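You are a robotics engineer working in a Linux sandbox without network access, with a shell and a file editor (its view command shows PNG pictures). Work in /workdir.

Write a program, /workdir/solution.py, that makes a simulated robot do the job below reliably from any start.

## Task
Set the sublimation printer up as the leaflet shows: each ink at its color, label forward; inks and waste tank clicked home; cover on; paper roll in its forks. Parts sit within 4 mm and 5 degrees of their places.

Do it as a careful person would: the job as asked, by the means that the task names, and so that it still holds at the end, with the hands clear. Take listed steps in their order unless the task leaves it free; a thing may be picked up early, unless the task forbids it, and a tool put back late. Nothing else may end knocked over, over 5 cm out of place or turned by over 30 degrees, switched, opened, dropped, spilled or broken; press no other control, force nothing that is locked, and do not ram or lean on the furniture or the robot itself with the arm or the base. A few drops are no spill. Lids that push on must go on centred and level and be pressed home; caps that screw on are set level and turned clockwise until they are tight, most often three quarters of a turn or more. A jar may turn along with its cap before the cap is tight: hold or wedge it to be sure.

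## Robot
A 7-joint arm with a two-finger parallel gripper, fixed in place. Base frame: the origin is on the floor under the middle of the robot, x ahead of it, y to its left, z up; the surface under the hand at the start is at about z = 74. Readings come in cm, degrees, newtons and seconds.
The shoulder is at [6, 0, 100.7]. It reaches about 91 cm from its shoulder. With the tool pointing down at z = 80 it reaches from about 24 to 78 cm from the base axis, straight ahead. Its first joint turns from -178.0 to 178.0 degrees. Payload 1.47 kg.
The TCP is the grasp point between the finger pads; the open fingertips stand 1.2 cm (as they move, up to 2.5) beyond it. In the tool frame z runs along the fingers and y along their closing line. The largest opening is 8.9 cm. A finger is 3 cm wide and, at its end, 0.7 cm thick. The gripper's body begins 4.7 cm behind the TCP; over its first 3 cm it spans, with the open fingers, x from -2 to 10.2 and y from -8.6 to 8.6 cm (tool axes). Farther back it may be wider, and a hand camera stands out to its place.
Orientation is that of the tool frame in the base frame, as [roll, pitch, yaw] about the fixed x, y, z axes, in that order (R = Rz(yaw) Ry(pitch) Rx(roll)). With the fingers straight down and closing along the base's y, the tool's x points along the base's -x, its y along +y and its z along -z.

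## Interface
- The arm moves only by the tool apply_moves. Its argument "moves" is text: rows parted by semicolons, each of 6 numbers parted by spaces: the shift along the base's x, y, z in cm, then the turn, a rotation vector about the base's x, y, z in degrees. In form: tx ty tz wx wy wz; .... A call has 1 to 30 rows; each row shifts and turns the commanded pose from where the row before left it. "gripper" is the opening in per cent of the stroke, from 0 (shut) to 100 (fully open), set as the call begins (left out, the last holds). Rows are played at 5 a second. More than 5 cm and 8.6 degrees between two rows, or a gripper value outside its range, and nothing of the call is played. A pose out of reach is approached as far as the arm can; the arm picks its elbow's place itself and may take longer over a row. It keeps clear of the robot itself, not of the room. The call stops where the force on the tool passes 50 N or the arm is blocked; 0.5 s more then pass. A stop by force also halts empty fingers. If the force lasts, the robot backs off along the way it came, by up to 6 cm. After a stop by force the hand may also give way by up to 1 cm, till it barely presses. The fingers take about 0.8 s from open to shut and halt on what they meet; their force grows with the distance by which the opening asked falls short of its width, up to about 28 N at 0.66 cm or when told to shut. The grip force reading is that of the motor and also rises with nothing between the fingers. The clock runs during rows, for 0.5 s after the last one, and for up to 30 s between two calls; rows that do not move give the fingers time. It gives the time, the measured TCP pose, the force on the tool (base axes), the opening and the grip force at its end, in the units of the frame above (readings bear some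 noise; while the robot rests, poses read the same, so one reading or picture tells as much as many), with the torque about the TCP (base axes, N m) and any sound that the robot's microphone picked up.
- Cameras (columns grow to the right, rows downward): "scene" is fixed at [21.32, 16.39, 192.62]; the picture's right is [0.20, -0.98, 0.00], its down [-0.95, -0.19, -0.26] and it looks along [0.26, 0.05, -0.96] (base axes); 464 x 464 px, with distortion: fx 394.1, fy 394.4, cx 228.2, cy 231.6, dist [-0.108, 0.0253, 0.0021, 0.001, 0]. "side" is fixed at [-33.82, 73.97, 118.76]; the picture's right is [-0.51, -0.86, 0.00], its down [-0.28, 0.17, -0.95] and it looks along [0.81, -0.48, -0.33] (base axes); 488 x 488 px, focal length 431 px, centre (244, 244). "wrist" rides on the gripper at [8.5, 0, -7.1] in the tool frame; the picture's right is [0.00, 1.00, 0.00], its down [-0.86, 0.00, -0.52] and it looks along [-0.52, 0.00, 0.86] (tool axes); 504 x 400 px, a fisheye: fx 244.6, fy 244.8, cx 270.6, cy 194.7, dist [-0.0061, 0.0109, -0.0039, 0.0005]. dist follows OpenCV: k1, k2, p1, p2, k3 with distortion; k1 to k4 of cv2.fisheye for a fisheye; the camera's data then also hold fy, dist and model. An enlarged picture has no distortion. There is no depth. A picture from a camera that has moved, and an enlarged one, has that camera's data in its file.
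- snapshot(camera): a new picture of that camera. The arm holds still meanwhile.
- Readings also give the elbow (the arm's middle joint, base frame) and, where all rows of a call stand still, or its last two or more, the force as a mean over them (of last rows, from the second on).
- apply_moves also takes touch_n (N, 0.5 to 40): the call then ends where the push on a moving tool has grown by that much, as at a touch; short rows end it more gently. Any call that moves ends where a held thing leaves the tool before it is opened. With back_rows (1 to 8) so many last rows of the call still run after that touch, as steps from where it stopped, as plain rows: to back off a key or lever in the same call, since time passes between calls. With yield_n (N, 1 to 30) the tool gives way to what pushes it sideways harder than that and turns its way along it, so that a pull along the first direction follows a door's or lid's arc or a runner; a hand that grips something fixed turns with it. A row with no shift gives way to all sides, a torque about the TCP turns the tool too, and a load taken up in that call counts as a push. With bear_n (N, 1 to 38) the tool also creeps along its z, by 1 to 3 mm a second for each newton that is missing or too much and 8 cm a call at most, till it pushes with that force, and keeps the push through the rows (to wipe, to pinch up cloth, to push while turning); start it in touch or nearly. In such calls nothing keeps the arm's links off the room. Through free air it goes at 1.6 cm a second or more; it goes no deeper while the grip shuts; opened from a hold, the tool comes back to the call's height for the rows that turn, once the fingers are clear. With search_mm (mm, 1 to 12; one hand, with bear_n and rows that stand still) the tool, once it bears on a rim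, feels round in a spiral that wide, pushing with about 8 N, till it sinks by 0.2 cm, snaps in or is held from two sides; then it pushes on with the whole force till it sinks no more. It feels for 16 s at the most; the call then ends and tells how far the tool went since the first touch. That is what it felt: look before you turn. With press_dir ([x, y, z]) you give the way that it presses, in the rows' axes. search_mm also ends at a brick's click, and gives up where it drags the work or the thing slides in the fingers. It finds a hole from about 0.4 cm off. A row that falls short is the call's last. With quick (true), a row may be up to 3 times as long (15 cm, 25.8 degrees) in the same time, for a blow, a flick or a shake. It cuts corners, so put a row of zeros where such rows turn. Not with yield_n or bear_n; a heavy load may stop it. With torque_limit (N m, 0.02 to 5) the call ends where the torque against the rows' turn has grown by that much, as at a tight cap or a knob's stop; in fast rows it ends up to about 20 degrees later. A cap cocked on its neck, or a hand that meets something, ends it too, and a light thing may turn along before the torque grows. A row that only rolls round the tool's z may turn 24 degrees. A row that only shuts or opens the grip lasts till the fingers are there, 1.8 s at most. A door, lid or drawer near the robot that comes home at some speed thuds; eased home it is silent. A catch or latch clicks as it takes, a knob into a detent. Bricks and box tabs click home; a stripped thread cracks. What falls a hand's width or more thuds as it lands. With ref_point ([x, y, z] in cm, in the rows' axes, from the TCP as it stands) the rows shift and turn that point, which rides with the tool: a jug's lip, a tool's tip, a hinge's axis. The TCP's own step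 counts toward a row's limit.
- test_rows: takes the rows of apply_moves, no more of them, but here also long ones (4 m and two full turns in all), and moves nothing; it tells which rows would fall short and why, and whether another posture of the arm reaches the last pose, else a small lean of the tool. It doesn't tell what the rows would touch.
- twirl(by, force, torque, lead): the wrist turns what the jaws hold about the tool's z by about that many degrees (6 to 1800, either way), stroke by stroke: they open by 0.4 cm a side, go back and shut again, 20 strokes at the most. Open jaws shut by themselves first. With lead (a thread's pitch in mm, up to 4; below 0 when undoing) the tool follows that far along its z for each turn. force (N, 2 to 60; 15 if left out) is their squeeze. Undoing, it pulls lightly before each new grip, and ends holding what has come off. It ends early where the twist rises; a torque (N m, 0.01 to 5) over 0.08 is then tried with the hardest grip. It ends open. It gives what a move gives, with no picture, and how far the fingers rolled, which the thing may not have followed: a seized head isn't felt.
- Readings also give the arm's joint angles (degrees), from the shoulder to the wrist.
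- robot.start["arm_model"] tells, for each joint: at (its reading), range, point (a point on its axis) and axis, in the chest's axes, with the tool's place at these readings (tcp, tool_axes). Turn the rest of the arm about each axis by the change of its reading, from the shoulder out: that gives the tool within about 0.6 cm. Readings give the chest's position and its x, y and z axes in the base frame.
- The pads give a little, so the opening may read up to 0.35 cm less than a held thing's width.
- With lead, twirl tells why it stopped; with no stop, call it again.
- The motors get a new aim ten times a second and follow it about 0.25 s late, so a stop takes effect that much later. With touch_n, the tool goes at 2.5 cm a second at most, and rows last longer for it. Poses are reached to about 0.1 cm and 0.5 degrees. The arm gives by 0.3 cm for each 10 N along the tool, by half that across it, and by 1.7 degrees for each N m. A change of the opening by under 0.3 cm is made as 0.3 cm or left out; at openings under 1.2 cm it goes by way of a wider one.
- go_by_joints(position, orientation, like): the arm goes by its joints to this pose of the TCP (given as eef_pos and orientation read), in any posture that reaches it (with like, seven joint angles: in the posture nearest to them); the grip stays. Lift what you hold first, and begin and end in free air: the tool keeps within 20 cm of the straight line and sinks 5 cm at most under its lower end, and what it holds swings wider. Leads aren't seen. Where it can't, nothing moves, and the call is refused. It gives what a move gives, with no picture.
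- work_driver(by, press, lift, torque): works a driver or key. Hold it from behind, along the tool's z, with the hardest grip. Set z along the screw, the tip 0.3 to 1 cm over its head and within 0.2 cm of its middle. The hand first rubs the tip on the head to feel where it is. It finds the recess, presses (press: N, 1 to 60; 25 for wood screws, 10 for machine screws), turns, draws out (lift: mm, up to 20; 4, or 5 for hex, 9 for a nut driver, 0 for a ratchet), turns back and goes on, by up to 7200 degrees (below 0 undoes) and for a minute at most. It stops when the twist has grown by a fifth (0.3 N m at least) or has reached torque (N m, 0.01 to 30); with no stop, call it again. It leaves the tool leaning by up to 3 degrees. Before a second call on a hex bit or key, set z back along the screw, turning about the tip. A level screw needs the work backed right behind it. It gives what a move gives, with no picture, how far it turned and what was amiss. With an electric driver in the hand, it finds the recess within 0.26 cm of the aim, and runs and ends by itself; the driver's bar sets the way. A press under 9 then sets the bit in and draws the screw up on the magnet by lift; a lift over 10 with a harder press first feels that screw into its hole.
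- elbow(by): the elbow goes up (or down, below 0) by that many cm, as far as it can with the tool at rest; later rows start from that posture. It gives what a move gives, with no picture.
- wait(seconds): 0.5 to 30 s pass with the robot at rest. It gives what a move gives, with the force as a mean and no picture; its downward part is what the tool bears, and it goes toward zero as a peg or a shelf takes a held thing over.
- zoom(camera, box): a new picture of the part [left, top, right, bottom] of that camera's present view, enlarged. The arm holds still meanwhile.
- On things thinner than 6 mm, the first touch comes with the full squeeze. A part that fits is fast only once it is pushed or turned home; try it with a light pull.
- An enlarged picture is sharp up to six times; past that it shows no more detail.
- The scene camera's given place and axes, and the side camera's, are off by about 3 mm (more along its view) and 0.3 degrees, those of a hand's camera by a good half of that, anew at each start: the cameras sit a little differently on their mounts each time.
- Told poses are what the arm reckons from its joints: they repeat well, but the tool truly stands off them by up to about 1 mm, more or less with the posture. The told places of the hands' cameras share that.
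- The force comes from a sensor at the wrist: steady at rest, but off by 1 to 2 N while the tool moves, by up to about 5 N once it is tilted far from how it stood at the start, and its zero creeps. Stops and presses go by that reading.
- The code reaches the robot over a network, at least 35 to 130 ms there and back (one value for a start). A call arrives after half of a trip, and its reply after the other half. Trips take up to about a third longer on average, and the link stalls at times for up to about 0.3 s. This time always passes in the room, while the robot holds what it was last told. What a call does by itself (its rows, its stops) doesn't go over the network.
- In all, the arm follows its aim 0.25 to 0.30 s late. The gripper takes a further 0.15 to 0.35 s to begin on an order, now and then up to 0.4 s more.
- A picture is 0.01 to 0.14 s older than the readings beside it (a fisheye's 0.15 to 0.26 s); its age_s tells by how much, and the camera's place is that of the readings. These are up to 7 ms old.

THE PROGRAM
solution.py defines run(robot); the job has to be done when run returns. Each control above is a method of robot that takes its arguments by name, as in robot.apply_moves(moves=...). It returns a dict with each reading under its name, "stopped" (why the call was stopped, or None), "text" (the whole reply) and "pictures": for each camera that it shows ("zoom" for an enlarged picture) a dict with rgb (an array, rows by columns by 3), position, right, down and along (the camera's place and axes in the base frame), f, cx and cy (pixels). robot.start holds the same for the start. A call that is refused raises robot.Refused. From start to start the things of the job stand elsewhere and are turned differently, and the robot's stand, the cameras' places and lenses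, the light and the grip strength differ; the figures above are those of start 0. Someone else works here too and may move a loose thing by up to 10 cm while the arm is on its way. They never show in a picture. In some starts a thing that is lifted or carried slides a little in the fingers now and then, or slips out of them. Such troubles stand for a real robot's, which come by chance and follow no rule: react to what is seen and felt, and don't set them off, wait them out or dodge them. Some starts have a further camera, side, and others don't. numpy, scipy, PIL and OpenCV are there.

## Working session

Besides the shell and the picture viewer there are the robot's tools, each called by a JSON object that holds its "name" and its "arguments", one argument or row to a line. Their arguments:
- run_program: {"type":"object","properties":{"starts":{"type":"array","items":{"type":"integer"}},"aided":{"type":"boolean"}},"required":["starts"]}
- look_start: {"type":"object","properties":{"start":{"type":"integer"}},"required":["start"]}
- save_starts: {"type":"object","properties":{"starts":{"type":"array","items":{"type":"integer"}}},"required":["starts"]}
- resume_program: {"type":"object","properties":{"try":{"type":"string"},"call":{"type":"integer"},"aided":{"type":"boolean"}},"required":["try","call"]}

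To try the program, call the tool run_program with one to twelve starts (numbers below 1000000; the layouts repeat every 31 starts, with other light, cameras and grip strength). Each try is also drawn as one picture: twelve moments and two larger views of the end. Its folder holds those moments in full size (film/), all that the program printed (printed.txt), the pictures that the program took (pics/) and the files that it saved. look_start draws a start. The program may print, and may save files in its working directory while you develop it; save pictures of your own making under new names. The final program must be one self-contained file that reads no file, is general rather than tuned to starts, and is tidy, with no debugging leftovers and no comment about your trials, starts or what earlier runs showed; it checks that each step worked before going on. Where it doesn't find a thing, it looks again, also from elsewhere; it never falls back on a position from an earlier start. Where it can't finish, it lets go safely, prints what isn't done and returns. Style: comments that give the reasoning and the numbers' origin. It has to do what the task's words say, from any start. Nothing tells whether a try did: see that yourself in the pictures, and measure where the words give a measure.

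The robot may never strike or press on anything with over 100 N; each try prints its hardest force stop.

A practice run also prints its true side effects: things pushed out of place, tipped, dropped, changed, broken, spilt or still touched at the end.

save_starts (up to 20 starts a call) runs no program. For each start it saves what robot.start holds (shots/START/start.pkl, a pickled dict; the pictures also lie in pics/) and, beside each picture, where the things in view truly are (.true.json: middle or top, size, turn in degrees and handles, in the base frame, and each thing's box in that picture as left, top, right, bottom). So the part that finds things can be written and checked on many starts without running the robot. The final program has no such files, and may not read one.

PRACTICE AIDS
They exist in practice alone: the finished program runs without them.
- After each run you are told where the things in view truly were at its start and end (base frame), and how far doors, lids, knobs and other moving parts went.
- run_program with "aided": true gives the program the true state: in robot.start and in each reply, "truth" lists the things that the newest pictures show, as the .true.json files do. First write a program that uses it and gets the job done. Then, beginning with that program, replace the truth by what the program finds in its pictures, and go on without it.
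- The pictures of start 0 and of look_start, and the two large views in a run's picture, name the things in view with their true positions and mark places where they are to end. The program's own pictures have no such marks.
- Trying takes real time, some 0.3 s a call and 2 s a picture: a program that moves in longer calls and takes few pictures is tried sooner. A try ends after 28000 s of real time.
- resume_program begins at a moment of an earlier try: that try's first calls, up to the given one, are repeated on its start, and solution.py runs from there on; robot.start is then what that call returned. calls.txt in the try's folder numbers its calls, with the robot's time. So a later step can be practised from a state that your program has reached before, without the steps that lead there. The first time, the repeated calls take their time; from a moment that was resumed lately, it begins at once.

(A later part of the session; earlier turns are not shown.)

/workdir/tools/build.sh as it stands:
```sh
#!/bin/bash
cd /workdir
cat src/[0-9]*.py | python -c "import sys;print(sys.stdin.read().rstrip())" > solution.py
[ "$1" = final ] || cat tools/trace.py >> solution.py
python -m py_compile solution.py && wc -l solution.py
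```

```bash
cd /workdir; cat src/80_scene.py
```

```text
# ----------------------------------------------------------------------------
# Knowing where things are.
# ----------------------------------------------------------------------------

FOUND, SURE = 0.45, 0.65  # a match scores 0.7 to 0.95 on the thing itself, and up to 0.5 on a shadow
LEVEL = (0.5, 0.5, 0.05, 0.3, 0.3, 5)  # how a thing that stands on a known surface may differ from a guess
LOOSE = (0.5, 0.5, 0.6, 4, 4, 5)  # and one whose support isn't known
DOME = np.array([Z] + [apply(turn(Z, a) @ turn(Y, t), Z) for t in (20, 36, 52) for a in range(0, 360, 30)])


def spread_out(where, reach, step, yaws, centre):
    """Batches of poses near a pose: shifted on a level grid, and one batch for each turn about the centre."""
    steps = grid(*[np.arange(-reach, reach + 0.01, step)] * 2, [0])
    return [np.array([shift(centre + s) @ turn(Z, yaw) @ shift(-centre) @ where for s in steps]) for yaw in yaws]


def slid_grasp(view, kind, grasp, width, taken_at):
    """The tool's pose in a held thing's frame, if the view shows that this has changed; else None.

    The pads fix all but a slide along them, which gravity drives, and a turn between them.
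    """
    pivot = view.tool @ shift(0, 0, fingertip(width) - 1.0)
    rest = inverse(pivot) @ view.tool @ inverse(grasp)
    downs = -np.array([taken_at[2, :3], view.tool[2, :3]])  # in the tool's axes, as it was taken and now
    slides = grid(np.arange(-2, 2.1, 0.2), [0], np.arange(-2, 2.1, 0.2))
    slides = slides[(slides @ downs.T).max(axis=1) > 0.65 * length(slides) - 0.25]
    slides = slides[np.argsort(length(slides))]
    slides = np.roll(slides, len(slides) // 2, axis=0)  # no slide in the middle, as rate_edges wants
    expected = max(view.rate_edges(kind.shape, (pivot @ rest)[None], 0.1)[1].sum(), 30)

    def rate(changes, slack):
        """Each edge point that is met counts for a change, each that is missed against it, and so does its size."""
        met, in_sight = view.rate_edges(kind.shape, pivot @ np.array([nudge(v) for v in changes]) @ rest, slack)
        return (met - 0.35) * in_sight.sum() / expected - 0.04 * length(changes[:, :3]) - 0.006 * length(changes[:, 3:])

    def best_change(angles):
        starts, fits = [], []
        for angle in angles:
            changes = np.c_[slides, np.tile([0, angle, 0], (len(slides), 1))]
            scores = rate(changes, 0.1)
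            starts.append((scores.max(), changes[scores.argmax()]))
        for start in [np.zeros(6)] + [change for _, change in sorted(starts, key=lambda pair: -pair[0])[:5]]:
            v, share = fit(kind.shape, [view], lambda v, _: inverse(view.camera) @ pivot @ nudge(start + v) @ rest,
                           (0.5, 0.05, 0.5, 0.5, 1.2, 0.5), (0.2, 0.12, 0.08))
            fits.append((start + v, share))
        return max(fits, key=lambda pair: rate(pair[0][None], 0.05)[0])

    change, share = best_change((-1, 0, 1))
    if share < 0.75:  # a small turn looks much like a slide, so it is only considered where no slide fits well
        change, share = best_change(range(-30, 31, 3))
    moved = length(apply(nudge(change) @ rest, kind.surface) - apply(rest, kind.surface)).max()
    # So near the lens the measure is good to about 3 mm; a smaller change isn't believed.
    return inverse(pivot @ nudge(change) @ rest) @ view.tool if share > 0.4 and moved > 0.38 else None


class Scene:
    """The printer and the parts, as last seen."""

    def __init__(self, driver):
        self.driver = driver
        self.printer = None
        self.parts = job_parts()
        self.cradle = Part("cradle", CRADLE)
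        self.first_views = self.last_views = []  # from overhead

    def others(self, but):
        return [thing for thing in self.parts + [self.cradle] if thing is not but and thing.pose is not None]

    def obstacles(self, but=None):
        fixed = [box.at(self.printer) for box in PRINTER_BOXES + KEEP_OUT]
        return fixed + [box for thing in self.others(but) for box in thing.boxes()]

    def airspace(self, but=None):
        """The obstacles for a long move, which also stays above anything that may lie on the bench unseen."""
        return self.obstacles(but) + [Box((-46, 52), (-24, 23), (0, 4.5), self.printer)]

    def blinds(self, but=None):
        """What may hide a thing; shrunk a little, so that what lies on it isn't taken for hidden."""
        fixed = PRINTER_BOXES[2:] if but is PRINTER else PRINTER_BOXES
        return [box.at(self.printer, -0.1) for box in fixed] + [box for thing in self.others(but) for box in thing.boxes(-0.2)]

    def park(self):
        """Draw the arm in, high up and to the side where it hides least of the bench from overhead."""
        driver = self.driver
        camera = camera_pose(driver.cameras["scene"])
        if self.printer is None:
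            # The tallest thing near the robot is the printer with its forks, 15.6 cm.
            obstacles = [Box((-200, 200), (-200, 200), (0, BENCH_HEIGHT + 19))]
            middle = camera[:3, 3] + camera[:3, 2] * (BENCH_HEIGHT - camera[2, 3]) / camera[2, 2]
            points = middle + grid(np.arange(-40, 41, 8), np.arange(-40, 41, 8), [4])
            points = points[length((points - driver.arm.shoulder)[:, :2]) > 28]
        else:
            obstacles = self.airspace()
            points = apply(self.printer, grid(np.arange(-45, 51, 6), np.arange(-22, 23, 5.5), [2]))
        q = np.array([[a, *DRAWN_IN, np.clip(driver.joints[6], -150, 150)] for a in range(-130, 111, 10)], float)
        tools, joints, _ = driver.arm.forward(q)
        balls = np.concatenate([driver.arm.links(joints), apply(tools, [(0, 0, 0), (0, 0, -12)])], axis=1) - camera[:3, 3]
        off_ray = length(np.cross(balls[:, :, None], unit(points - camera[:3, 3])))
        cost = 12 * (off_ray < 9).any(axis=1).mean(axis=1) + driver.effort(q)
        room = driver.clearance(q, obstacles, driver.opening, None)
        driver.travel_to_any(q[room > 3][np.argsort(cost[room > 3])], obstacles)

    def look(self, points, distance, prices=0.0, but=None, airspace=None):
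        """Take the hand's camera to where it sees the points; prices are those of the dome's directions."""
        blinds, tools, costs = self.blinds(but), [], []
        for way, price in zip(DOME, prices + np.zeros(len(DOME))):
            eye = points.mean(axis=0) + distance * way
            if np.isfinite(price):
                price += 4 * np.any([box.hides(eye, points) for box in blinds], axis=0).mean()
                for spin in range(0, 360, 45):
                    # Aimed 8 degrees low, so that the target shows above the fingers.
                    tools.append(pose(axes_from(-way, X), eye) @ turn(Z, spin) @ turn(X, -8) @ inverse(self.driver.mount))
                    costs.append(price)
        self.driver.go_to_any(np.array(tools), costs, airspace or self.airspace())
        return self.driver.zoom("wrist", points.mean(axis=0) + 1.35 * (points - points.mean(axis=0)))

    # -- the printer

    def match_printer(self, view, batches, slack):
        def adjust(guess):
            return refit(PRINTER.shape, [view], guess, (1, 1, 0.05, 0.05, 0.05, 3), reaches=slack * np.array([2, 1.3, 0.8, 0.5]))
        return best_match(view, PRINTER.shape, PRINTER.look, batches, adjust, slack)

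    def find_printer(self):
        """Find the printer by its dark ink bay from overhead, or else with the hand's camera; then measure it."""
        driver, self.printer = self.driver, None
        places = grid(np.arange(-30, 100, 0.7), np.arange(-90, 90, 0.7), [BENCH_HEIGHT])
        places = places[np.abs(length((places - driver.arm.shoulder)[:, :2]) - 52) < 30]
        for bearing in (None, 0, 40, -40, 80, -80):
            if bearing is None:
                self.park()
                view = driver.zoom("scene")
            else:
                ceiling = [Box((-200, 200), (-200, 200), (0, BENCH_HEIGHT + 19))]
                driver.travel(np.array([bearing, *DRAWN_IN[:4], 45, 0.0]), ceiling)
                view = driver.zoom("wrist")
            score, found = self.match_printer(view, guesses(view, PRINTER, PRINTER.look, PRINTER.rests, places), 0.6)
            if score > 0.55:
                self.printer = found
                return self.measure_printer()
        raise Trouble("the printer isn't to be seen")

    def measure_printer(self):
        """Fit the printer and the hand camera's seat together, from three sides; read the slots' colours."""
        driver = self.driver
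        driver.mount_error = np.eye(4)
        views = []
        for x, side in ((-8, (-0.5, -0.3)), (0, (0, -0.6)), (8, (0.5, -0.3))):
            points = apply(self.printer, grid((x - 8, x + 8), (-10, 3), [DECK]))
            prices = 4 * length((DOME @ self.printer[:3, :3])[:, :2] - side)
            view = self.look(points, 26, prices).behind(self.blinds(PRINTER))
            score, found = self.match_printer(view, spread_out(self.printer, 1.5, 0.3, (-1, 0, 1), self.printer[:3, 3]), 0.25)
            if score < FOUND:
                raise Trouble("the printer isn't where it seemed to be")
            self.printer = found
            views.append(view)

        def place(v, view):
            return inverse(view.tool @ nudge(v[:6]) @ inverse(view.tool) @ view.camera) @ self.printer @ nudge(v[6:])

        # The spreads: the camera's seat as the data sheet gives it; the printer stands level.
        v, _ = fit(PRINTER.shape, views, place, [0.17] * 6 + [0.5, 0.5, 0.3, 0.05, 0.05, 1], (0.5, 0.3, 0.2, 0.12, 0.08))
        driver.mount_error, self.printer = nudge(v[:6]), self.printer @ nudge(v[6:])
        shades = np.zeros((4, 4))
        for view, (slot, x), (ink, colour) in itertools.product(views, enumerate(SLOT_XS), enumerate(INK_COLOURS)):
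            label = apply(self.printer, grid(x + np.linspace(-0.8, 0.8, 5), np.linspace(-10.6, -9.4, 5), [DECK]))
            if colour != "black" and view.sees(label).all():  # black gets the slot that is left
                shades[ink, slot] += view.values(view.mark(colour), label).mean()
        slots = max(itertools.permutations(range(4)), key=lambda order: shades[range(4), order].sum())
        if shades[range(4), slots][1:].min() < 0.15:
            raise Trouble("the slots' colours can't be read")
        for part in self.parts:
            if part.kind is INK:
                part.home = shift(SLOT_XS[slots[INK_COLOURS.index(part.look.colour)]], ROW_Y, RIM - part.entry)
        # From left to right, so that the hand always has empty slots under it.
        self.parts[:4] = sorted(self.parts[:4], key=lambda part: part.home[0, 3])

    # -- the parts

    def match(self, part, view, batches, spread, earlier=()):
        view = view.behind(self.blinds(part))

        def adjust(guess):
            return refit(part.kind.shape, [view] + [old.behind(self.blinds(part)) for old in earlier], guess, spread)
        return best_match(view, part.kind.shape, part.look, batches, adjust)

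    def confirm(self, part, view, earlier=()):
        """Fit a part near where it is thought to be; gives whether it is there."""
        yaws = (-2, 0, 2) if part.kind.yaw_step < 6 else (-6, 0, 6)
        middle = apply(part.pose, part.kind.middle)
        starts = [part.pose]
        if part.kind is INK and part.look.colour == "black" and not part.facing_known and part.pose[2, 2] < 0.5:
            starts.append(part.pose @ shift(0, 0, INK.top) @ turn(X, 180))  # from afar its two ends look alike
        fits = []
        for start in starts:
            batches = spread_out(start, 0.75, 0.25, yaws, middle)
            if part.level:  # worth a little more, as it takes less to explain
                score, found = self.match(part, view, batches, LEVEL, earlier)
                fits.append((score + 0.12, score, found, True))
            else:
                batches += [shift(0, 0, rise) @ poses for rise in (-0.8, -0.4, 0.4) for poses in batches]
            score, found = self.match(part, view, batches, LOOSE, earlier)
            fits.append((score, score, found, False))
        fits = [entry for entry in fits if entry[1] > FOUND]
        if fits:
            *_, found, part.level = max(fits, key=lambda entry: entry[0])
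            part.put(found)
        return bool(fits)

    def places(self):
        """Grids of where a loose thing may rest: on the bench round the printer, on its top, on its ink bay."""
        places = grid(np.arange(-48, 52, 0.35), np.arange(-23, 24, 0.35), [0])
        under = (np.abs(places[:, :2]) < (18, 11.5)).all(axis=1)
        bay = PRINTER_BOXES[1].distance(places + RIM * Z) < 3
        return [apply(self.printer, level) for level in (places[~under], places[under] + DECK * Z, places[bay] + RIM * Z)]

    def as_at_first(self, points):
        """Whether some points look from overhead as they did before anything was moved."""
        for first, last in zip(self.first_views, self.last_views):
            if (first.sees(points) & last.sees(points)).all():
                change = np.abs(first.values(first.log, points) - last.values(last.log, points)).max(axis=1)
                return np.mean(change > 0.2) < 0.3  # the arm's shadow makes less of a difference
        return False

    def likeliest(self, part, views, anyhow):
        """The best (score, pose) for a part lying the usual way on the bench, or anyhow and also on the printer."""
        kind, best = part.kind, (FOUND, None)
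        rests = kind.rests if anyhow else kind.rests[:1]
        if kind is ROLL:
            rests = rests + [shift(0, 0, 0.9) @ rests[0]]  # on its cradle
        solids = [box.at(self.printer, -0.3) for box in PRINTER_BOXES + KEEP_OUT]
        solids += [box for thing in self.others(part) if {kind, thing.kind} != {ROLL, CRADLE} for box in thing.boxes(-0.2)]
        inner = kind.middle + 0.6 * (kind.surface - kind.middle)

        def possible(where):
            """Not inside another thing, not twice disproved from near by, and not a piece of the printer."""
            points = apply(where, inner)
            return (gaps(points[None], 0.0, solids)[0] > 0 and len(part.misses_at(where)) < 2
                    and not (anyhow and part.handled and self.as_at_first(points)))

        for view, places in itertools.product(views, self.places()[:3 if anyhow and part.handled else 1]):
            places = places[view.behind(self.blinds(part)).sees(places + apply(rests[0], part.look.middle)[2] * Z)]
            if len(places):
                batches = [poses for poses in guesses(view, kind, part.look, rests, places) if possible(poses[len(poses) // 2])]
                matches = [self.match(part, view, batches, LEVEL)]
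                score, found = matches[0]
                if 0.25 < score < 0.8:  # the colour may have led to the right place but not to the right yaw
                    batches = spread_out(found, 0.75, 0.25, (-14, -7, 7, 14), apply(found, part.look.middle))
                    matches.append(self.match(part, view, batches, LEVEL))
                for score, found in matches:
                    if score > best[0] and possible(found):
                        best = score, found
        return best

    def recognise(self, part, views, anyhow):
        """Search views for a part whose place isn't known."""
        best = self.likeliest(part, views, False)
        if anyhow and best[0] < SURE:
            best = max(best, self.likeliest(part, views, True), key=lambda pair: pair[0])
        part.put(best[1])
        part.level, part.facing_known = part.kind is not ROLL, False

    def survey(self):
        """Look over the bench from overhead, in six enlarged pictures, for all loose things."""
        driver = self.driver
        self.park()
        driver.scene_error = np.eye(4)
        view = driver.zoom("scene", apply(self.printer, grid((-20, 20), (-13, 13), [DECK]))).behind(self.blinds(PRINTER))
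        score, found = self.match_printer(view, spread_out(self.printer, 1.5, 0.3, [0], self.printer[:3, 3]), 0.3)
        if score < FOUND:
            self.printer = None
            raise Trouble("the printer isn't where it was")
        driver.scene_error = self.printer @ inverse(found)  # the overhead camera is off by up to 1 cm at the bench
        ring = np.array([(21 * np.cos(a), 17 * np.sin(a), 2) for a in np.arange(12) * np.pi / 6])
        views = [driver.zoom("scene", apply(self.printer, ring + middle)) for middle in grid((-32, 0, 32), (-11, 11), [0])]
        self.first_views, self.last_views = self.first_views or views, views
        # The black things come last, when the others can no longer be mistaken for them.
        loose = sorted((thing for thing in self.parts + [self.cradle] if not thing.done),
                       key=lambda thing: (thing.look.colour == "black", thing.kind is INK))
        for thing in loose:
            if thing.pose is not None:
                points = apply(thing.pose, thing.kind.surface)
                view = max(views, key=lambda view: view.behind(self.blinds(thing)).sees(points).mean())
                known, level = thing.pose, thing.level  # kept if they hold, as the hand's camera saw it better
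                thing.pose, thing.level = known if self.confirm(thing, view) else None, level
        for thing in sorted(loose, key=lambda thing: thing.handled):
            if thing.pose is None:
                self.recognise(thing, views, thing.handled)
        for view in views:
            view.cache.clear()
        roll = self.parts[-1].pose
        if self.cradle.pose is None and roll is not None and roll[2, 3] < self.printer[2, 3] + 5:
            self.cradle.pose = shift(0, 0, self.printer[2, 3] - roll[2, 3]) @ roll  # hidden under the roll

    def search(self, part):
        """Find a part that has got lost: from overhead, then with the hand's camera all round the printer."""
        self.survey()
        for x, y in ((-9, 17), (9, 17), (-25, 8), (-25, -10), (25, 8), (25, -10), (-9, -18), (9, -18), (0, 0),
                     (-38, 10), (-38, -12), (38, 10), (38, -12)):
            if part.pose is not None:
                return
            points = apply(self.printer, grid((x - 9, x + 9), (y - 5, y + 5), [1 if x or y else DECK + 1]))
            try:
                view = self.look(points, 34)
            except Trouble:
                continue
            self.recognise(part, [view], part.handled or part.setbacks > 0)
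        if part.pose is None:
            part.misses = []  # a place may have been ruled out wrongly
            raise Trouble("it isn't to be seen")

    def read_label(self, part, view):
        """Tell an ink's front from its back by the narrow side in view: black print on white, or blank case."""
        eye = apply(inverse(part.pose), view.eye)
        side = np.sign(eye[1])
        zone = apply(part.pose, grid(np.linspace(-0.75, 0.75, 11), [2.5 * side], np.linspace(2.6, 5.2, 19)))
        zone = zone[view.behind(self.blinds(part)).sees(zone)]
        if (abs(eye[1]) - 2.5) / length(eye) < 0.22 or len(zone) < 70:
            return
        # The print spans 0.8 to 1.2 in logarithms, the blank side under 0.2; anything between is left open.
        contrast = np.ptp(np.percentile(view.values(view.log, zone).min(axis=1), (6, 90)))
        if not 0.25 < contrast < 0.6:
            part.facing_known = True
            if (contrast > 0.4) != (side < 0):
                part.pose = part.pose @ turn(Z, 180)

    def inspect(self, part):
        """Look at a part from near by, from another side than any that showed too little, and measure it."""
        points = apply(part.pose, part.kind.surface)
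        points = points[points[:, 2] > points[:, 2].max() - 3.5]  # the rest may be in the printer
        prices = 2 * np.abs(DOME[:, 2] - 0.85)  # a slant shows heights too
        unread = part.kind is INK and not part.facing_known
        if unread:
            sideways = np.abs(DOME @ part.pose[:3, 1])
            prices = np.where(sideways > 0.4, 3 * np.maximum(0.55 - sideways, 0), 6.0)
            points = np.vstack([points, apply(part.pose, grid((-0.5, 0.5), (-2.6, 2.6), np.linspace(3, 5, 6)))])
        for way in part.misses_at(part.pose):
            prices = prices + 3 * (DOME @ way > 0.87)
        view = self.look(points, 21 + np.ptp(part.kind.surface, axis=0).max() / 2.2, prices, part)
        middle = apply(part.pose, part.kind.middle)
        if not self.confirm(part, view):
            part.misses.append((middle, unit(view.eye - middle)))
            part.pose = None
            raise Trouble("it isn't where it was")
        if unread:
            self.read_label(part, view)
            if not part.facing_known:
                part.misses.append((middle, unit(view.eye - middle)))
                raise Unsure("its label can't be read from here")
        return view

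    def offset(self, part):
        """How a part differs from its home: shift (printer's axes) and angle, symmetries allowed for."""
        local = inverse(self.printer @ part.home) @ part.pose
        flips = (0,) if part.kind is INK else (0, 180)
        angle = min(length(difference(turn(Z, flip), local)[3:]) for flip in flips)
        return apply(local, part.kind.middle) - part.kind.middle, angle
```

```bash
cd /workdir; cat src/90_job.py; cat tools/trace.py
```

```text
# ----------------------------------------------------------------------------
# The job.
# ----------------------------------------------------------------------------

STEPS = 100  # an untroubled job takes about 25
SETBACKS = 10  # a part is given up after so many steps that failed
# The spiral finds a hole from 0.4 cm off. Failing that, a part is tried again at these offsets across the
# fingers' closing line; along that line the pads fix it.
TRIES = (0, 0, 0.6, -0.6)


class Job:
    def __init__(self, robot):
        self.driver = Driver(robot)
        self.scene = Scene(self.driver)
        self.planner = Planner(self.driver)
        self.held = None  # the part in the fingers, how it is held and where it was taken

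    def hold(self, grasp):
        """Note the tool's pose in the held part's frame."""
        self.held.grasp = grasp
        self.driver.load = apply(inverse(grasp), self.held.part.kind.surface)

    def let_go(self, where):
        """Open the fingers a little, and note where the part is left (None: it has to be looked for)."""
        driver, held = self.driver, self.held
        self.held = driver.load = None
        held.part.put(where)
        driver.set_opening(max(driver.opening, held.width) + RELEASE_OPENING)

    def check_grip(self):
        if abs(self.driver.opening - self.held.width) > 0.45:
            raise Trouble("it isn't in the fingers")

    def rise(self, least=0.0):
        """Go straight up till the hand and its load are clear of everything."""
        driver = self.driver
        obstacles = self.scene.airspace(self.held and self.held.part)
        heights = least + np.arange(0, 13, 2)
        tools = np.array([shift(0, 0, h) @ driver.tool for h in heights])
        room = hand_gaps(tools, [driver.opening], obstacles, 2.2)
        if self.held:
            room = np.minimum(room, gaps(apply(tools, driver.load), 0.0, obstacles))
        best = np.argmax(np.minimum(room, 2.2))
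        if heights[best]:
            driver.glide(tools[best], step=1.5)

    def take(self, part, view):
        """Plan, go over the part, look once more, take it and lift it; gives the goal it was taken for."""
        driver, scene = self.driver, self.scene
        plans = self.planner.transfer(part, scene.printer, scene.obstacles(part))
        if not plans:
            raise Trouble("there is no way to take it")
        driver.set_opening(plans[0].width + SPARE_OPENING)
        plan = plans[driver.travel_to_any([plan.hover for plan in plans], scene.airspace())]
        driver.set_opening(plan.width + SPARE_OPENING)
        planned = part.pose
        points = apply(planned, part.kind.middle + 1.3 * (part.kind.surface - part.kind.middle))
        if not scene.confirm(part, driver.zoom("wrist", points), [view]):
            raise Trouble("it has been moved")
        start = part.pose @ inverse(planned) @ plan.start
        if hand_gaps(start[None], [plan.width, driver.opening], scene.obstacles(part), -0.15)[0] < -0.15:
            raise Trouble("it doesn't lie as planned")
        driver.settle_at(shift(0, 0, driver.tool[2, 3] - start[2, 3]) @ start)
        if driver.glide(start, touch_n=TOUCH):
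            raise Trouble("the hand met something on its way down")
        driver.settle_at(start)
        driver.set_opening(0)
        self.held = SimpleNamespace(part=part, width=plan.width, start=start, hover=plan.hover)
        self.hold(inverse(part.pose) @ start)
        part.handled, part.misses = True, []
        self.check_grip()
        driver.rows(np.array([0, 0, 1.5, 0, 0, 0]), step=0.5)
        self.rise(4)
        self.check_grip()
        return plan.goal

    def look_in_hand(self):
        """Measure how the held part sits; gives whether it has slid."""
        held = self.held
        self.check_grip()
        kind = held.part.kind
        where = self.driver.tool @ inverse(held.grasp)
        view = self.driver.zoom("wrist", apply(where, kind.middle + 1.3 * (kind.surface - kind.middle)))
        grasp = slid_grasp(view, kind, held.grasp, held.width, held.start)
        if grasp is not None:
            self.hold(grasp)
        return grasp is not None

    def carry(self, goals):
        """Bring the held part over one of the goals; gives the plan."""
        held = self.held
        plans = self.planner.placings(held.part.kind, held.grasp, held.width, goals, self.scene.obstacles(held.part))
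        if not plans:
            raise Trouble("it can't be set down the way it is held")
        return plans[self.driver.travel_to_any([plan.above for plan in plans], self.scene.airspace(held.part))]

    def lower(self, plan, end):
        """Lower the held part towards the tool pose at which it would be home; gives whether it got in."""
        driver, entry = self.driver, plan.goal.entry
        driver.settle_at(shift(0, 0, entry + 1.4) @ end)
        # Where it is to rest on something, aim lower, so that the touch ends the move.
        driver.glide(shift(0, 0, plan.drop or -0.8) @ end, touch_n=TOUCH, step=0.25)
        # A part that clicks is caught by its slot once it is 1 cm in; the others must reach their seat.
        enough = end[2, 3] + max(plan.drop + 0.55, entry - 1.0 if self.held.part.clicks else 0)
        self.check_grip()
        while entry and driver.tool[2, 3] > enough:  # it bears on a rim
            sunk = driver.feel_in()
            self.check_grip()
            if sunk < 0.4:
                return False
        return True

    def set_down(self, goals):
        """Carry the held part to one of the goals, lower it till it bears or is deep enough, and let go."""
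        driver, held, part = self.driver, self.held, self.held.part
        plan = self.carry(goals)
        for across in TRIES:
            if self.look_in_hand():
                plan = self.carry(goals)
            goal = plan.goal
            end = goal.pose @ held.grasp
            if self.lower(plan, shift(across * np.cross(Z, end[:3, 1])) @ end):
                break
            driver.rows(np.array([0, 0, end[2, 3] + goal.entry + 2.5 - driver.tool[2, 3], 0, 0, 0]), step=1.0)
        else:
            raise Trouble("it doesn't go in")
        height = driver.tool[2, 3] - end[2, 3]
        if plan.drop and height < plan.drop - 0.1:  # lower down the fingers have no room to open
            driver.rows(np.array([0, 0, plan.drop - height, 0, 0, 0]), step=0.3)
        self.let_go(shift(0, 0, max(height, plan.drop) if plan.drop else 0) @ goal.pose)
        part.level = not goal.entry
        part.felt_home = bool(goal.entry) and not part.clicks
        if goal.entry:  # an ink's label is read once more in the slot, before it is pressed
            part.facing_known = False
        self.rise(3)

    def put_back(self):
        """Set the held part down where it was taken, by the way it came."""
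        driver, held = self.driver, self.held
        driver.travel(held.hover, self.scene.airspace(held.part))
        driver.settle_at(shift(0, 0, driver.tool[2, 3] - held.start[2, 3]) @ held.start)
        driver.glide(shift(0, 0, -0.5) @ held.start, touch_n=TOUCH, step=0.4)
        self.let_go(held.part.pose)
        self.rise(3)

    def press(self, part):
        """Push a part down with the shut fingertips, in short steps, till its catch clicks."""
        driver, scene = self.driver, self.scene
        top = scene.printer @ part.home @ shift(0, 0, part.kind.top)
        proud = scene.offset(part)[0][2]
        turns = grid(range(0, 360, 30), (0, 10, -10, 20, -20))
        ends = np.array([top @ turn(Z, yaw) @ turn(X, 180 + tilt) @ shift(0, 0, -fingertip(0)) for yaw, tilt in turns])
        good = hand_gaps(ends, [0], scene.obstacles(part), 0.25) >= 0.25
        driver.set_opening(0)
        end = ends[good][driver.go_to_any(shift(0, 0, proud + 3.5) @ ends[good], np.abs(turns[good, 1]) / 15, scene.airspace())]
        driver.settle_at(shift(0, 0, proud + 1.0) @ end)
        unloaded = driver.force
        driver.glide(end, touch_n=TOUCH, step=0.3)
        for _ in range(25):
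            force = driver.force - unloaded
            # Catches take up to 35 N, and the robot stops at 50. A step of 0.1 cm adds 3.3 N at most.
            if driver.heard_click() or force[2] > 40:
                break
            # The loaded arm bends and drags the part sideways, which would jam it; so give way to that.
            driver.rows(np.r_[0.035 * force[:2], -np.clip((43 - force[2]) / 33, 0.1, 0.4), 0, 0, 0], step=0.25)
        height = driver.tool[2, 3] - end[2, 3]
        part.done = driver.heard_click() and height < 0.5
        part.felt_home = part.done or height < 0.1  # with no click, it must also be seen to be home
        part.put(scene.printer @ part.home @ shift(0, 0, 0 if part.felt_home else height))
        driver.rows(np.array([0, 0, 2.0 + 0.07 * max(force[2], 0), 0, 0, 0]), step=1.0)  # the arm gave 0.7 mm a newton
        self.rise(1)

    def advance(self, part):
        """Look at a part and do the next thing that it needs."""
        scene = self.scene
        if part.pose is None:
            scene.search(part)
        self.driver.set_opening(FULL_OPENING)
        view = scene.inspect(part)
        miss, angle = scene.offset(part)
        # The task allows 4 mm and 5 degrees. A catch holds its part closer than that; for the loose parts
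        # 0.7 mm and 1 degree are kept for what the camera may be off.
        aside, turned = (0.8, 8) if part.clicks else (0.33, 4)
        in_line = length(miss[:2]) < aside and angle < turned
        part.done = part.felt_home = part.felt_home and in_line and miss[2] < 0.5  # depth is better felt than seen
        if part.done:
            return
        if part.clicks and in_line and miss[2] < part.entry - 0.4:
            self.press(part)
        else:
            goal = self.take(part, view)
            self.set_down(home_goals(part, scene.printer) if goal.entry else [goal])

    def recover(self):
        """After trouble: get clear, and put what is still held back where it lay."""
        driver, held = self.driver, self.held
        driver.call("wait", seconds=0.5)
        if held and abs(driver.opening - held.width) > 0.45:
            self.let_go(None)
        if self.scene.printer is not None:
            self.rise()
        if self.held:
            self.put_back()

    def next_part(self):
        """The part to work on: any ink while one is missing, then the others in the leaflet's order."""
        left = [part for part in self.scene.parts if not part.done]
        inks = [part for part in left if part.kind is INK]
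        return min(inks or left[:1], key=lambda part: part.setbacks // 3, default=None)

    def work(self):
        scene, upset, checked = self.scene, True, False
        for _ in range(STEPS):
            part = self.next_part()
            if part is None and not checked:  # the cover lies loose, and the arm has passed it since
                part, checked = scene.parts[4], True
            if part is None or part.setbacks >= SETBACKS:
                break
            try:
                if upset:
                    self.recover()
                    if scene.printer is None:
                        scene.find_printer()
                    scene.survey()
                    upset = False
                else:
                    self.advance(part)
            except Trouble as trouble:
                print(f"{part.name}: {trouble}")
                part.setbacks += 1
                upset = not isinstance(trouble, Unsure)

    def leave(self):
        """End with empty hands, clear of everything."""
        for step in (self.recover, self.lay_down, self.scene.park):
            try:
                step()
            except Trouble as trouble:
                print(f"Leaving: {trouble}")

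    def lay_down(self):
        """The last resort for a part that is still held: lower it till it bears, and open."""
        if self.held:
            self.driver.rows(np.array([0, 0, -30.0, 0, 0, 0]), touch_n=TOUCH)
            self.let_go(None)
            self.rise(5)


def run(robot):
    job = Job(robot)
    job.work()
    job.leave()
    missing = [part.name for part in job.scene.parts if not part.done]
    print("Not done: " + ", ".join(missing) if missing else "The printer is set up.")


# ---- development tracing (not part of the final program) ----
import pickle as _pk, time as _tm, os as _os, traceback as _tb
_log = open('log.txt', 'w'); _views = []; _state = {}
np.set_printoptions(precision=2, suppress=True, linewidth=200)
def _say(*a):
    d = _state.get('driver')
    print(f"[{d.reading['time'] if d else 0:.0f}]", *a, file=_log, flush=True)
def _wrap(cls, name, after=None, before=None):
    old = getattr(cls, name)
    def new(self, *a, **k):
        if before: before(self, *a, **k)
        r = old(self, *a, **k)
        if after: after(self, r, *a, **k)
        return r
    setattr(cls, name, new)
_oldview = View.__init__
def _vinit(self, picture, camera, blinds=()):
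    _oldview(self, picture, camera, blinds); self.number = len(_views)
    _views.append(dict(f=picture['f'], cx=picture['cx'], cy=picture['cy'], jpg=cv2.imencode('.png', picture['rgb'])[1], camera=camera, blinds=[(b.half, b.frame) for b in blinds], marks=[]))
View.__init__ = _vinit
def _rel(P):
    pr = _state['job'].scene.printer
    if P is None: return None
    L = P if pr is None else inverse(pr) @ P
    return np.r_[L[:3, 3], Rotation.from_matrix(L[:3, :3]).as_euler('xyz', degrees=True)] if abs(L[2, 0]) < .9 else np.r_[L[:3, 3], L[:3, 2]]
def _kind(k): return {id(INK): 'INK', id(COVER): 'COVER', id(TANK): 'TANK', id(ROLL): 'ROLL', id(CRADLE): 'CRADLE', id(PRINTER): 'PRINTER'}[id(k)]
import warnings; warnings.simplefilter('ignore', UserWarning)
_wrap(Job, '__init__', lambda s, r, robot: _state.update(driver=s.driver, job=s))
def _call_after(s, r, control, **k):
    rd = s.reading
    if rd.get('heard') or rd['stopped'] or length(np.array(rd['wrist_force'])) > 8:
        _say('   ', control, 'z %.2f' % rd['eef_pos'][2], 'F', np.array(rd['wrist_force']), 'w %.2f' % rd['width'], rd.get('heard') or '', (rd['stopped'] or '')[:40])
    if 'search_mm' in k: _say('    SEARCH', rd.get('the tool went since the first touch'), rd['stopped'])
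    if control == 'go_by_joints' and np.abs(np.array(k['like']) - s.joints).max() > 8: _say('    joints off', np.array(k['like']), s.joints)
    if 'fall' in rd['text'] or 'short' in rd['text']: _say('    TEXT', rd['text'][:300])
_oldcall = Driver.call
def _call(s, control, **k):
    try: return _oldcall(s, control, **k)
    finally:
        if control == 'go_by_joints' and s.load is not None: _state.setdefault('carry', []).append(tuple(_rel(s.tool)[:3].round().astype(int).tolist()))
        _call_after(s, None, control, **k)
Driver.call = _call
_oldtravel = Driver.travel
def _travel(s, goal, obstacles):
    try: _oldtravel(s, goal, obstacles)
    except Trouble as t: _say('    travel failed', t, s.joints.round(), goal.round()); raise
    finally:
        if _state.get('carry'): _say('    carried', *_state.pop('carry'))
Driver.travel = _travel
def _match_after(s, r, part, view, batches, spread, earlier=()):
    if r[1] is not None:
        _views[view.number]['marks'].append((_kind(part.kind), part.name, r[0], r[1]))
        if r[0] > 0.25: _say('  match', part.name, 'v%d' % view.number, 'level' if spread is LEVEL else 'loose', '%.2f' % r[0], _rel(r[1]))
_wrap(Scene, 'match', _match_after)
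def _mp(s, r, view, *a):
    if r[1] is not None: _views[view.number]['marks'].append(('PRINTER', 'printer', r[0], r[1]))
    _say('  printer v%d %.2f' % (view.number, r[0]), _rel(r[1]))
_wrap(Scene, 'match_printer', _mp)
_wrap(Scene, 'measure_printer', lambda s, r: _say('printer', difference(np.eye(4), s.printer), 'mount', difference(np.eye(4), s.driver.mount_error), [p.name for p in s.parts[:4]]))
_wrap(Scene, 'survey', lambda s, r: [_say('  survey', p.name, _rel(p.pose)) for p in s.parts + [s.cradle]], lambda s: _say('SURVEY'))
_wrap(Scene, 'confirm', lambda s, r, part, *a: r or _say('  NOT confirmed', part.name))
_wrap(Scene, 'read_label', lambda s, r, part, view: _say('  label', part.facing_known, 'x up' if part.pose[2, 0] > .9 else _rel(part.pose)))
_wrap(Scene, 'offset', lambda s, r, part: length(r[0]) < 5 and _say('  offset', part.name, r[0], '%.1f deg' % r[1]))
_wrap(Planner, 'transfer', lambda s, r, part, *a: _say('PLAN', part.name, len(r), *([] if not r else ['cost %.1f w %.1f lean %.0f/%.0f drop %.1f' % (r[0].cost, r[0].width, lean(r[0].start), lean(r[0].end), r[0].drop), 'home' if r[0].goal.entry else _rel(r[0].goal.pose), r[0].hover.round(), r[0].above.round()])))
def _lih_before(s, *a): _state['g'] = s.held.grasp
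def _lih(s, r, *a):
    _views[-1]['marks'].append((_kind(s.held.part.kind), 'held', 1.0, s.driver.tool @ inverse(s.held.grasp))); _views[-1]['before'] = s.driver.tool @ inverse(_state['g']); _views[-1]['tool'] = s.driver.tool; _views[-1]['width'] = s.held.width
    m = shift(s.held.part.kind.middle)
    _say('  in hand v%d' % (len(_views) - 1), difference(inverse(_state['g']) @ m, inverse(s.held.grasp) @ m), 'w %.2f' % s.driver.opening)
_wrap(Job, 'look_in_hand', _lih, _lih_before)
for _n in ('take', 'set_down', 'press', 'recover', 'advance'):
    _wrap(Job, _n, None, lambda s, *a, _n=_n: _say(_n.upper(), getattr(a[0], 'name', '') if a else ''))
_print = print
def print(*a, **k):
    _print(*a, **k)
    if 'file' not in k: _say('>>>', *a)
_run = run
def run(robot):
    try: _run(robot)
    except Exception: _say(_tb.format_exc()); raise
    finally: _pk.dump(_views, open('views.pkl', 'wb')); _say('cpu %.0f' % _tm.process_time(), 'rss %.0f' % (__import__('resource').getrusage(0).ru_maxrss / 1024))
```

```bash
cd /workdir; cp -r src /tmp/src_025; tools/build.sh; ls runs
```

```text
1921 solution.py
002_start1
004_start1
005_start1
006_start1
007_start1
008_start1
009_start1
010_start0
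010_start10
010_start11
010_start12
010_start2
010_start3
010_start4
010_start5
010_start6
010_start7
010_start8
010_start9
011_start1
012_start1
013_start1
013_start4
014_start1
015_start1
015_start10
015_start4
015_start9
016_start10
016_start11
016_start13
016_start2
016_start3
016_start7
017_start0
017_start15
017_start26
017_start6
017_start7
017_start8
018_start8
019_start5
020_start11
020_start12
020_start14
020_start16
020_start17
020_start18
020_start19
020_start20
020_start21
020_start22
020_start25
020_start8
021_start19
022_start8
023_start12
023_start14
023_start16
023_start23
023_start24
023_start25
024_start37
024_start38
024_start58
024_start59
024_start60
024_start61
025_start5
```

{"name": "run_program", "arguments": {
  "starts": [5,57,40,35]
}}

```text
start 5: the program ran to its end; ended at 435 s after 291 calls; force stops 0; side effects: none; picture: runs/026_start5/film.png
truly, at the start (base frame, cm): ink bay cover middle [42.8, 56.9, 76.9], turned 33.0 degrees; transfer paper roll middle [82.1, 15.0, 76.8], turned -132.0 degrees; waste ink tank middle [60.8, 10.3, 76.9], turned -72.0 degrees; black ink cartridge middle [49.3, 47.9, 75.1], turned 130.0 degrees; cyan ink cartridge middle [46.9, 27.5, 75.1], turned -47.0 degrees; magenta ink cartridge middle [70.5, 51.2, 75.1], turned -131.0 degrees; yellow ink cartridge middle [37.7, 38.4, 75.1], turned -92.0 degrees; sublimation printer middle [65.3, 31.3, 81.8], turned -45.0 degrees
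truly, at the end (base frame, cm): ink bay cover middle [42.8, 56.9, 76.9], turned 33.0 degrees; transfer paper roll middle [82.1, 15.0, 76.8], turned -132.0 degrees; waste ink tank middle [60.8, 10.3, 76.9], turned -72.0 degrees; black ink cartridge middle [51.8, 37.4, 85.1], turned -45.0 degrees; cyan ink cartridge middle [53.9, 35.3, 85.0], turned -45.0 degrees; magenta ink cartridge middle [70.5, 51.2, 75.1], turned -131.0 degrees; yellow ink cartridge middle [58.2, 31.1, 85.0], turned -45.0 degrees
magenta ink: its label can't be read from here
magenta ink: its label can't be read from here
magenta ink: its label can't be read from here
magenta ink: its label can't be read from here
magenta ink: its label can't be read from here
magenta ink: its label can't be read from here
magenta ink: its label can't be read from here
magenta ink: its label can't be read from here
magenta ink: its label can't be read from here
magenta ink: its label can't be read from here
Not done: magenta ink, cover, waste tank, paper roll

start 57: the program ran to its end; ended at 706 s after 446 calls; force stops 0; side effects: none; picture: runs/026_start57/film.png
truly, at the start (base frame, cm): ink bay cover middle [63.0, 13.7, 76.9], turned 74.0 degrees; transfer paper roll middle [54.2, -58.9, 77.7], turned -4.0 degrees; waste ink tank middle [40.5, -47.8, 76.9], turned 141.0 degrees; black ink cartridge middle [30.6, -11.6, 75.1], turned -163.0 degrees; cyan ink cartridge middle [48.8, 7.0, 75.1], turned -112.0 degrees; magenta ink cartridge middle [32.7, 6.3, 75.1], turned -112.0 degrees; yellow ink cartridge middle [45.0, 17.1, 75.1], turned 59.0 degrees; sublimation printer middle [48.3, -19.0, 81.8], turned -90.0 degrees; leaflet middle [82.4, -16.9, 97.3], turned -92.0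 degrees
truly, at the end (base frame, cm): ink bay cover middle [43.1, -9.8, 87.7], turned 91.0 degrees; transfer paper roll middle [55.5, -19.0, 88.2], turned 90.0 degrees; waste ink tank middle [43.1, -31.5, 84.4], turned 90.0 degrees; black ink cartridge middle [43.1, -5.2, 85.0], turned -90.0 degrees; cyan ink cartridge middle [43.1, -8.2, 85.0], turned -90.0 degrees; magenta ink cartridge middle [43.1, -11.2, 85.0], turned -90.0 degrees; yellow ink cartridge middle [43.1, -14.2, 85.0], turned -90.0 degrees
magenta ink: stopped in row 4: the held thing left the tool; the commanded pose is now the measured one
The printer is set up.

start 40: the program ran to its end; ended at 657 s after 423 calls; force stops 0; side effects: none; picture: runs/026_start40/film.png
truly, at the start (base frame, cm): ink bay cover middle [63.4, 8.3, 76.9], turned 146.0 degrees; transfer paper roll middle [52.8, -47.8, 77.7], turned 22.0 degrees; waste ink tank middle [31.0, -33.3, 76.9], turned -67.0 degrees; black ink cartridge middle [58.2, 18.5, 75.1], turned 0.0 degrees; cyan ink cartridge middle [46.4, 6.6, 75.1], turned 20.0 degrees; magenta ink cartridge middle [30.0, -8.8, 75.1], turned 42.0 degrees; yellow ink cartridge middle [38.3, 21.3, 75.1], turned -129.0 degrees
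truly, at the end (base frame, cm): ink bay cover middle [43.1, -9.8, 87.7], turned 90.0 degrees; transfer paper roll middle [55.5, -18.9, 88.2], turned 90.0 degrees; waste ink tank middle [43.1, -31.5, 84.4], turned -90.0 degrees; black ink cartridge middle [43.1, -5.2, 85.0], turned -89.0 degrees; cyan ink cartridge middle [43.1, -8.2, 85.1], turned -90.0 degrees; magenta ink cartridge middle [43.1, -11.2, 85.0], turned -90.0 degrees; yellow ink cartridge middle [43.1, -14.2, 85.0], turned -91.0 degrees
The printer is set up.

start 35: the program ran to its end; ended at 746 s after 473 calls; force stops 0; side effects: none; picture: runs/026_start35/film.png
truly, at the start (base frame, cm): ink bay cover middle [75.0, 12.9, 76.9], turned 133.0 degrees; transfer paper roll middle [70.0, -55.8, 77.7], turned -19.0 degrees; waste ink tank middle [59.6, -43.0, 76.9], turned -7.0 degrees; black ink cartridge middle [44.6, 14.7, 75.1], turned -84.0 degrees; cyan ink cartridge middle [53.2, 6.8, 75.1], turned 77.0 degrees; magenta ink cartridge middle [45.6, -18.8, 75.1], turned 115.0 degrees; yellow ink cartridge middle [63.5, 13.8, 75.1], turned 90.0 degrees; sublimation printer middle [63.3, -19.0, 81.8], turned -90.0 degrees
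truly, at the end (base frame, cm): ink bay cover middle [58.1, -9.7, 87.7], turned 90.0 degrees; transfer paper roll middle [70.5, -18.9, 88.2], turned -90.0 degrees; waste ink tank middle [58.1, -31.5, 84.4], turned 90.0 degrees; black ink cartridge middle [58.1, -5.2, 85.0], turned -90.0 degrees; cyan ink cartridge middle [58.1, -8.2, 85.0], turned -90.0 degrees; magenta ink cartridge middle [58.1, -11.2, 85.0], turned -90.0 degrees; yellow ink cartridge middle [58.1, -14.2, 85.1], turned -90.0 degrees
The printer is set up.
```

```bash
cd /workdir; ls runs | tail -8; cat tools/log.sh; tools/log.sh 026_start5 0 450 170 | head -150
```

```text
024_start59
024_start60
024_start61
025_start5
026_start35
026_start40
026_start5
026_start57
#!/bin/bash
# log.sh RUN FROM TO : condensed log between robot times
grep -v -E "match|survey |printer v|joints off|NOT confirmed cradle" /workdir/runs/$1/log.txt | awk -F'[][]' -v a=${2:-0} -v b=${3:-99999} '$2>=a && $2<=b' | cut -c1-${4:-175}
[0] RECOVER 
[20] printer [ 65.25  31.37  73.97  -0.03   0.02 -45.04] mount [ 0.2   0.06 -0.2   0.04 -0.   -0.04] ['black ink', 'cyan ink', 'magenta ink', 'yellow ink']
[20] SURVEY
[24] ADVANCE black ink
[50]   label True x up
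[50] TAKE black ink
[50] PLAN black ink 71 cost 4.6 w 5.0 lean 0/0 drop 0.0 [ 0.47 -2.75 11.8   0.87 -0.5   0.  ] [ 44.  39.   7.  72.  -5.  70. -78.] [ 21.  37.   5.  75.  -4.  68. -78.]
[85] SET_DOWN 
[93]     carried (-24, 0, 20) (-19, 0, 21) (-13, -1, 20) (-8, -2, 20) (-3, -3, 20) (3, -4, 20) (3, -4, 16)
[94]   in hand v13 [0. 0. 0. 0. 0. 0.] w 5.00
[100]     apply_moves z 87.78 F [ 0.6 -0.1  0.3] w 5.00  stopped in row 9: the force on the tool 
[104] ADVANCE black ink
[108] TAKE black ink
[108] PLAN black ink 16 cost 2.9 w 5.0 lean 60/30 drop 1.9 home [  -4.   43.   12.   75.   51.   82. -117.] [30. 33. -4. 80. 31. 80. 62.]
[130] SET_DOWN 
[140]     carried (2, -5, 19) (-1, -5, 19) (-3, -5, 22) (-6, -5, 22) (-9, -5, 22) (-12, -5, 22) (-12, -5, 19)
[141]   in hand v16 [0. 0. 0. 0. 0. 0.] w 5.00
[147]     apply_moves z 89.42 F [-2.2  1.3  0.4] w 5.00  stopped in row 14: the force on the tool
[150] ADVANCE black ink
[156]   label True [-14.23  -4.75   9.76   2.19   2.57  -1.48]
[156]   offset black ink [-0.23  0.32  2.15] 3.7 deg
[156] PRESS black ink
[156]   offset black ink [-0.23  0.32  2.15] 3.7 deg
[165]     apply_moves z 93.32 F [-0.2 -0.1  1.3] w 0.00  stopped in row 6: the force on the tool 
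[168]     apply_moves z 93.24 F [-0.9 -1.3  9.2] w 0.00  
[170]     apply_moves z 92.57 F [-1.6 -0.5 10.2] w 0.00  
[171]     apply_moves z 92.56 F [-1.9 -1.9 15.2] w 0.00  
[172]     apply_moves z 92.51 F [-2.5 -2.  20.1] w 0.00  
[173]     apply_moves z 92.45 F [-2.7 -2.7 25.1] w 0.00  
[174]     apply_moves z 92.40 F [-3.  -2.9 28.6] w 0.00  
[175]     apply_moves z 91.01 F [-0.1  1.1 15.7] w 0.00 snap 
[177] ADVANCE cyan ink
[183]   label True x up
[183] TAKE cyan ink
[183] PLAN cyan ink 116 cost 6.3 w 7.0 lean 15/15 drop 0.0 [ 7.  -4.5 11.8 -1.  -0.   0. ] [ 33.  -2.   0. 135.   5.  32. -14.] [ 17.  25.   5.  99.   5.  42. -27.]
[218] SET_DOWN 
[222]     carried (-6, -13, 16) (-1, -9, 16) (4, -5, 16)
[223]   in hand v20 [0. 0. 0. 0. 0. 0.] w 6.99
[228]     apply_moves z 87.41 F [ 0.  -0.3  0.2] w 6.99  stopped in row 9: the force on the tool 
[231] ADVANCE cyan ink
[235] TAKE cyan ink
[235] PLAN cyan ink 14 cost 2.8 w 5.0 lean 45/45 drop 1.9 home [ 39.  29.  -0.  90. -50.  66. 108.] [24. 41. -9. 64. 45. 99. 58.]
[260] SET_DOWN 
[265]     carried (-2, -5, 19) (-5, -5, 23) (-9, -5, 23)
[266]   in hand v23 [0. 0. 0. 0. 0. 0.] w 5.00
[274]     apply_moves z 89.31 F [-0.2 -0.3  0.8] w 5.00  stopped in row 14: the force on the tool
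[277] ADVANCE cyan ink
[283]   label True [-11.13  -4.84   9.77   1.28   1.19  -1.9 ]
[283]   offset cyan ink [-0.23  0.29  2.17] 2.6 deg
[283] PRESS cyan ink
[283]   offset cyan ink [-0.23  0.29  2.17] 2.6 deg
[292]     apply_moves z 93.35 F [-0.4 -0.4  0.9] w 0.00  stopped in row 6: the force on the tool 
[294]     apply_moves z 93.23 F [-1.  -1.6  9.7] w 0.00  
[296]     apply_moves z 92.57 F [-1.8 -1.9 11.5] w 0.00  
[297]     apply_moves z 92.56 F [-1.9 -2.3 15.3] w 0.00  
[298]     apply_moves z 92.51 F [-2.  -1.9 20.3] w 0.00  
[299]     apply_moves z 92.42 F [-2.4 -2.6 25. ] w 0.00  
[300]     apply_moves z 92.37 F [-2.7 -2.5 28.4] w 0.00  
[301]     apply_moves z 90.96 F [ 0.6  1.9 14.5] w 0.00 snap 
[304] ADVANCE magenta ink
[314]   label False x up
[314] >>> magenta ink: its label can't be read from here
[314] ADVANCE magenta ink
[318]   label False x up
[318] >>> magenta ink: its label can't be read from here
[318] ADVANCE magenta ink
[321]   label False x up
[321] >>> magenta ink: its label can't be read from here
[321] ADVANCE yellow ink
[329]   label True x up
[329] TAKE yellow ink
[329] PLAN yellow ink 6 cost 3.2 w 5.0 lean 45/45 drop 1.9 home [ 67.  53. -10.  64. -13. 104. 152.] [10. 51.  8. 54. 33. 98. 59.]
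[356] SET_DOWN 
[366]     carried (-26, -13, 19) (-21, -12, 20) (-17, -10, 22) (-13, -10, 22) (-9, -8, 24) (-3, -5, 27) (-3, -5, 19)
[367]   in hand v30 [0. 0. 0. 0. 0. 0.] w 5.00
[372]     apply_moves z 89.38 F [ 0.1  0.1 -0.1] w 5.00  stopped in row 14: the force on the tool
[375] ADVANCE yellow ink
[381]   label True [-5.11 -4.86  9.61  1.17  0.51 -2.33]
[381]   offset yellow ink [-0.28  0.28  2.01] 2.7 deg
[381] PRESS yellow ink
[381]   offset yellow ink [-0.28  0.28  2.01] 2.7 deg
[390]     apply_moves z 93.23 F [ 0.  -0.4  0.2] w 0.00  stopped in row 6: the force on the tool 
[394]     apply_moves z 92.57 F [-0.5 -1.  11.8] w 0.00  
[395]     apply_moves z 92.54 F [-1.8 -2.1 16.4] w 0.00  
[396]     apply_moves z 92.46 F [-1.8 -2.1 20.7] w 0.00  
[397]     apply_moves z 91.59 F [-1.2 -0.8 13.9] w 0.00  
[398]     apply_moves z 91.24 F [-1.3 -0.3 15.2] w 0.00  
[399]     apply_moves z 90.91 F [-1.8 -0.7 15.5] w 0.00 snap 
[401] ADVANCE magenta ink
[412]   label False x up
[412] >>> magenta ink: its label can't be read from here
[412] ADVANCE magenta ink
[414]   label False x up
[414] >>> magenta ink: its label can't be read from here
[414] ADVANCE magenta ink
[417]   label False x up
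[417] >>> magenta ink: its label can't be read from here
[417] ADVANCE magenta ink
[419]   label False x up
[419] >>> magenta ink: its label can't be read from here
[419] ADVANCE magenta ink
[422]   label False x up
[422] >>> magenta ink: its label can't be read from here
[422] ADVANCE magenta ink
[425]   label False x up
[425] >>> magenta ink: its label can't be read from here
[425] ADVANCE magenta ink
[427]   label False x up
[427] >>> magenta ink: its label can't be read from here
[427] RECOVER 
[435] >>> Not done: magenta ink, cover, waste tank, paper roll
[435] cpu 69 rss 265
```

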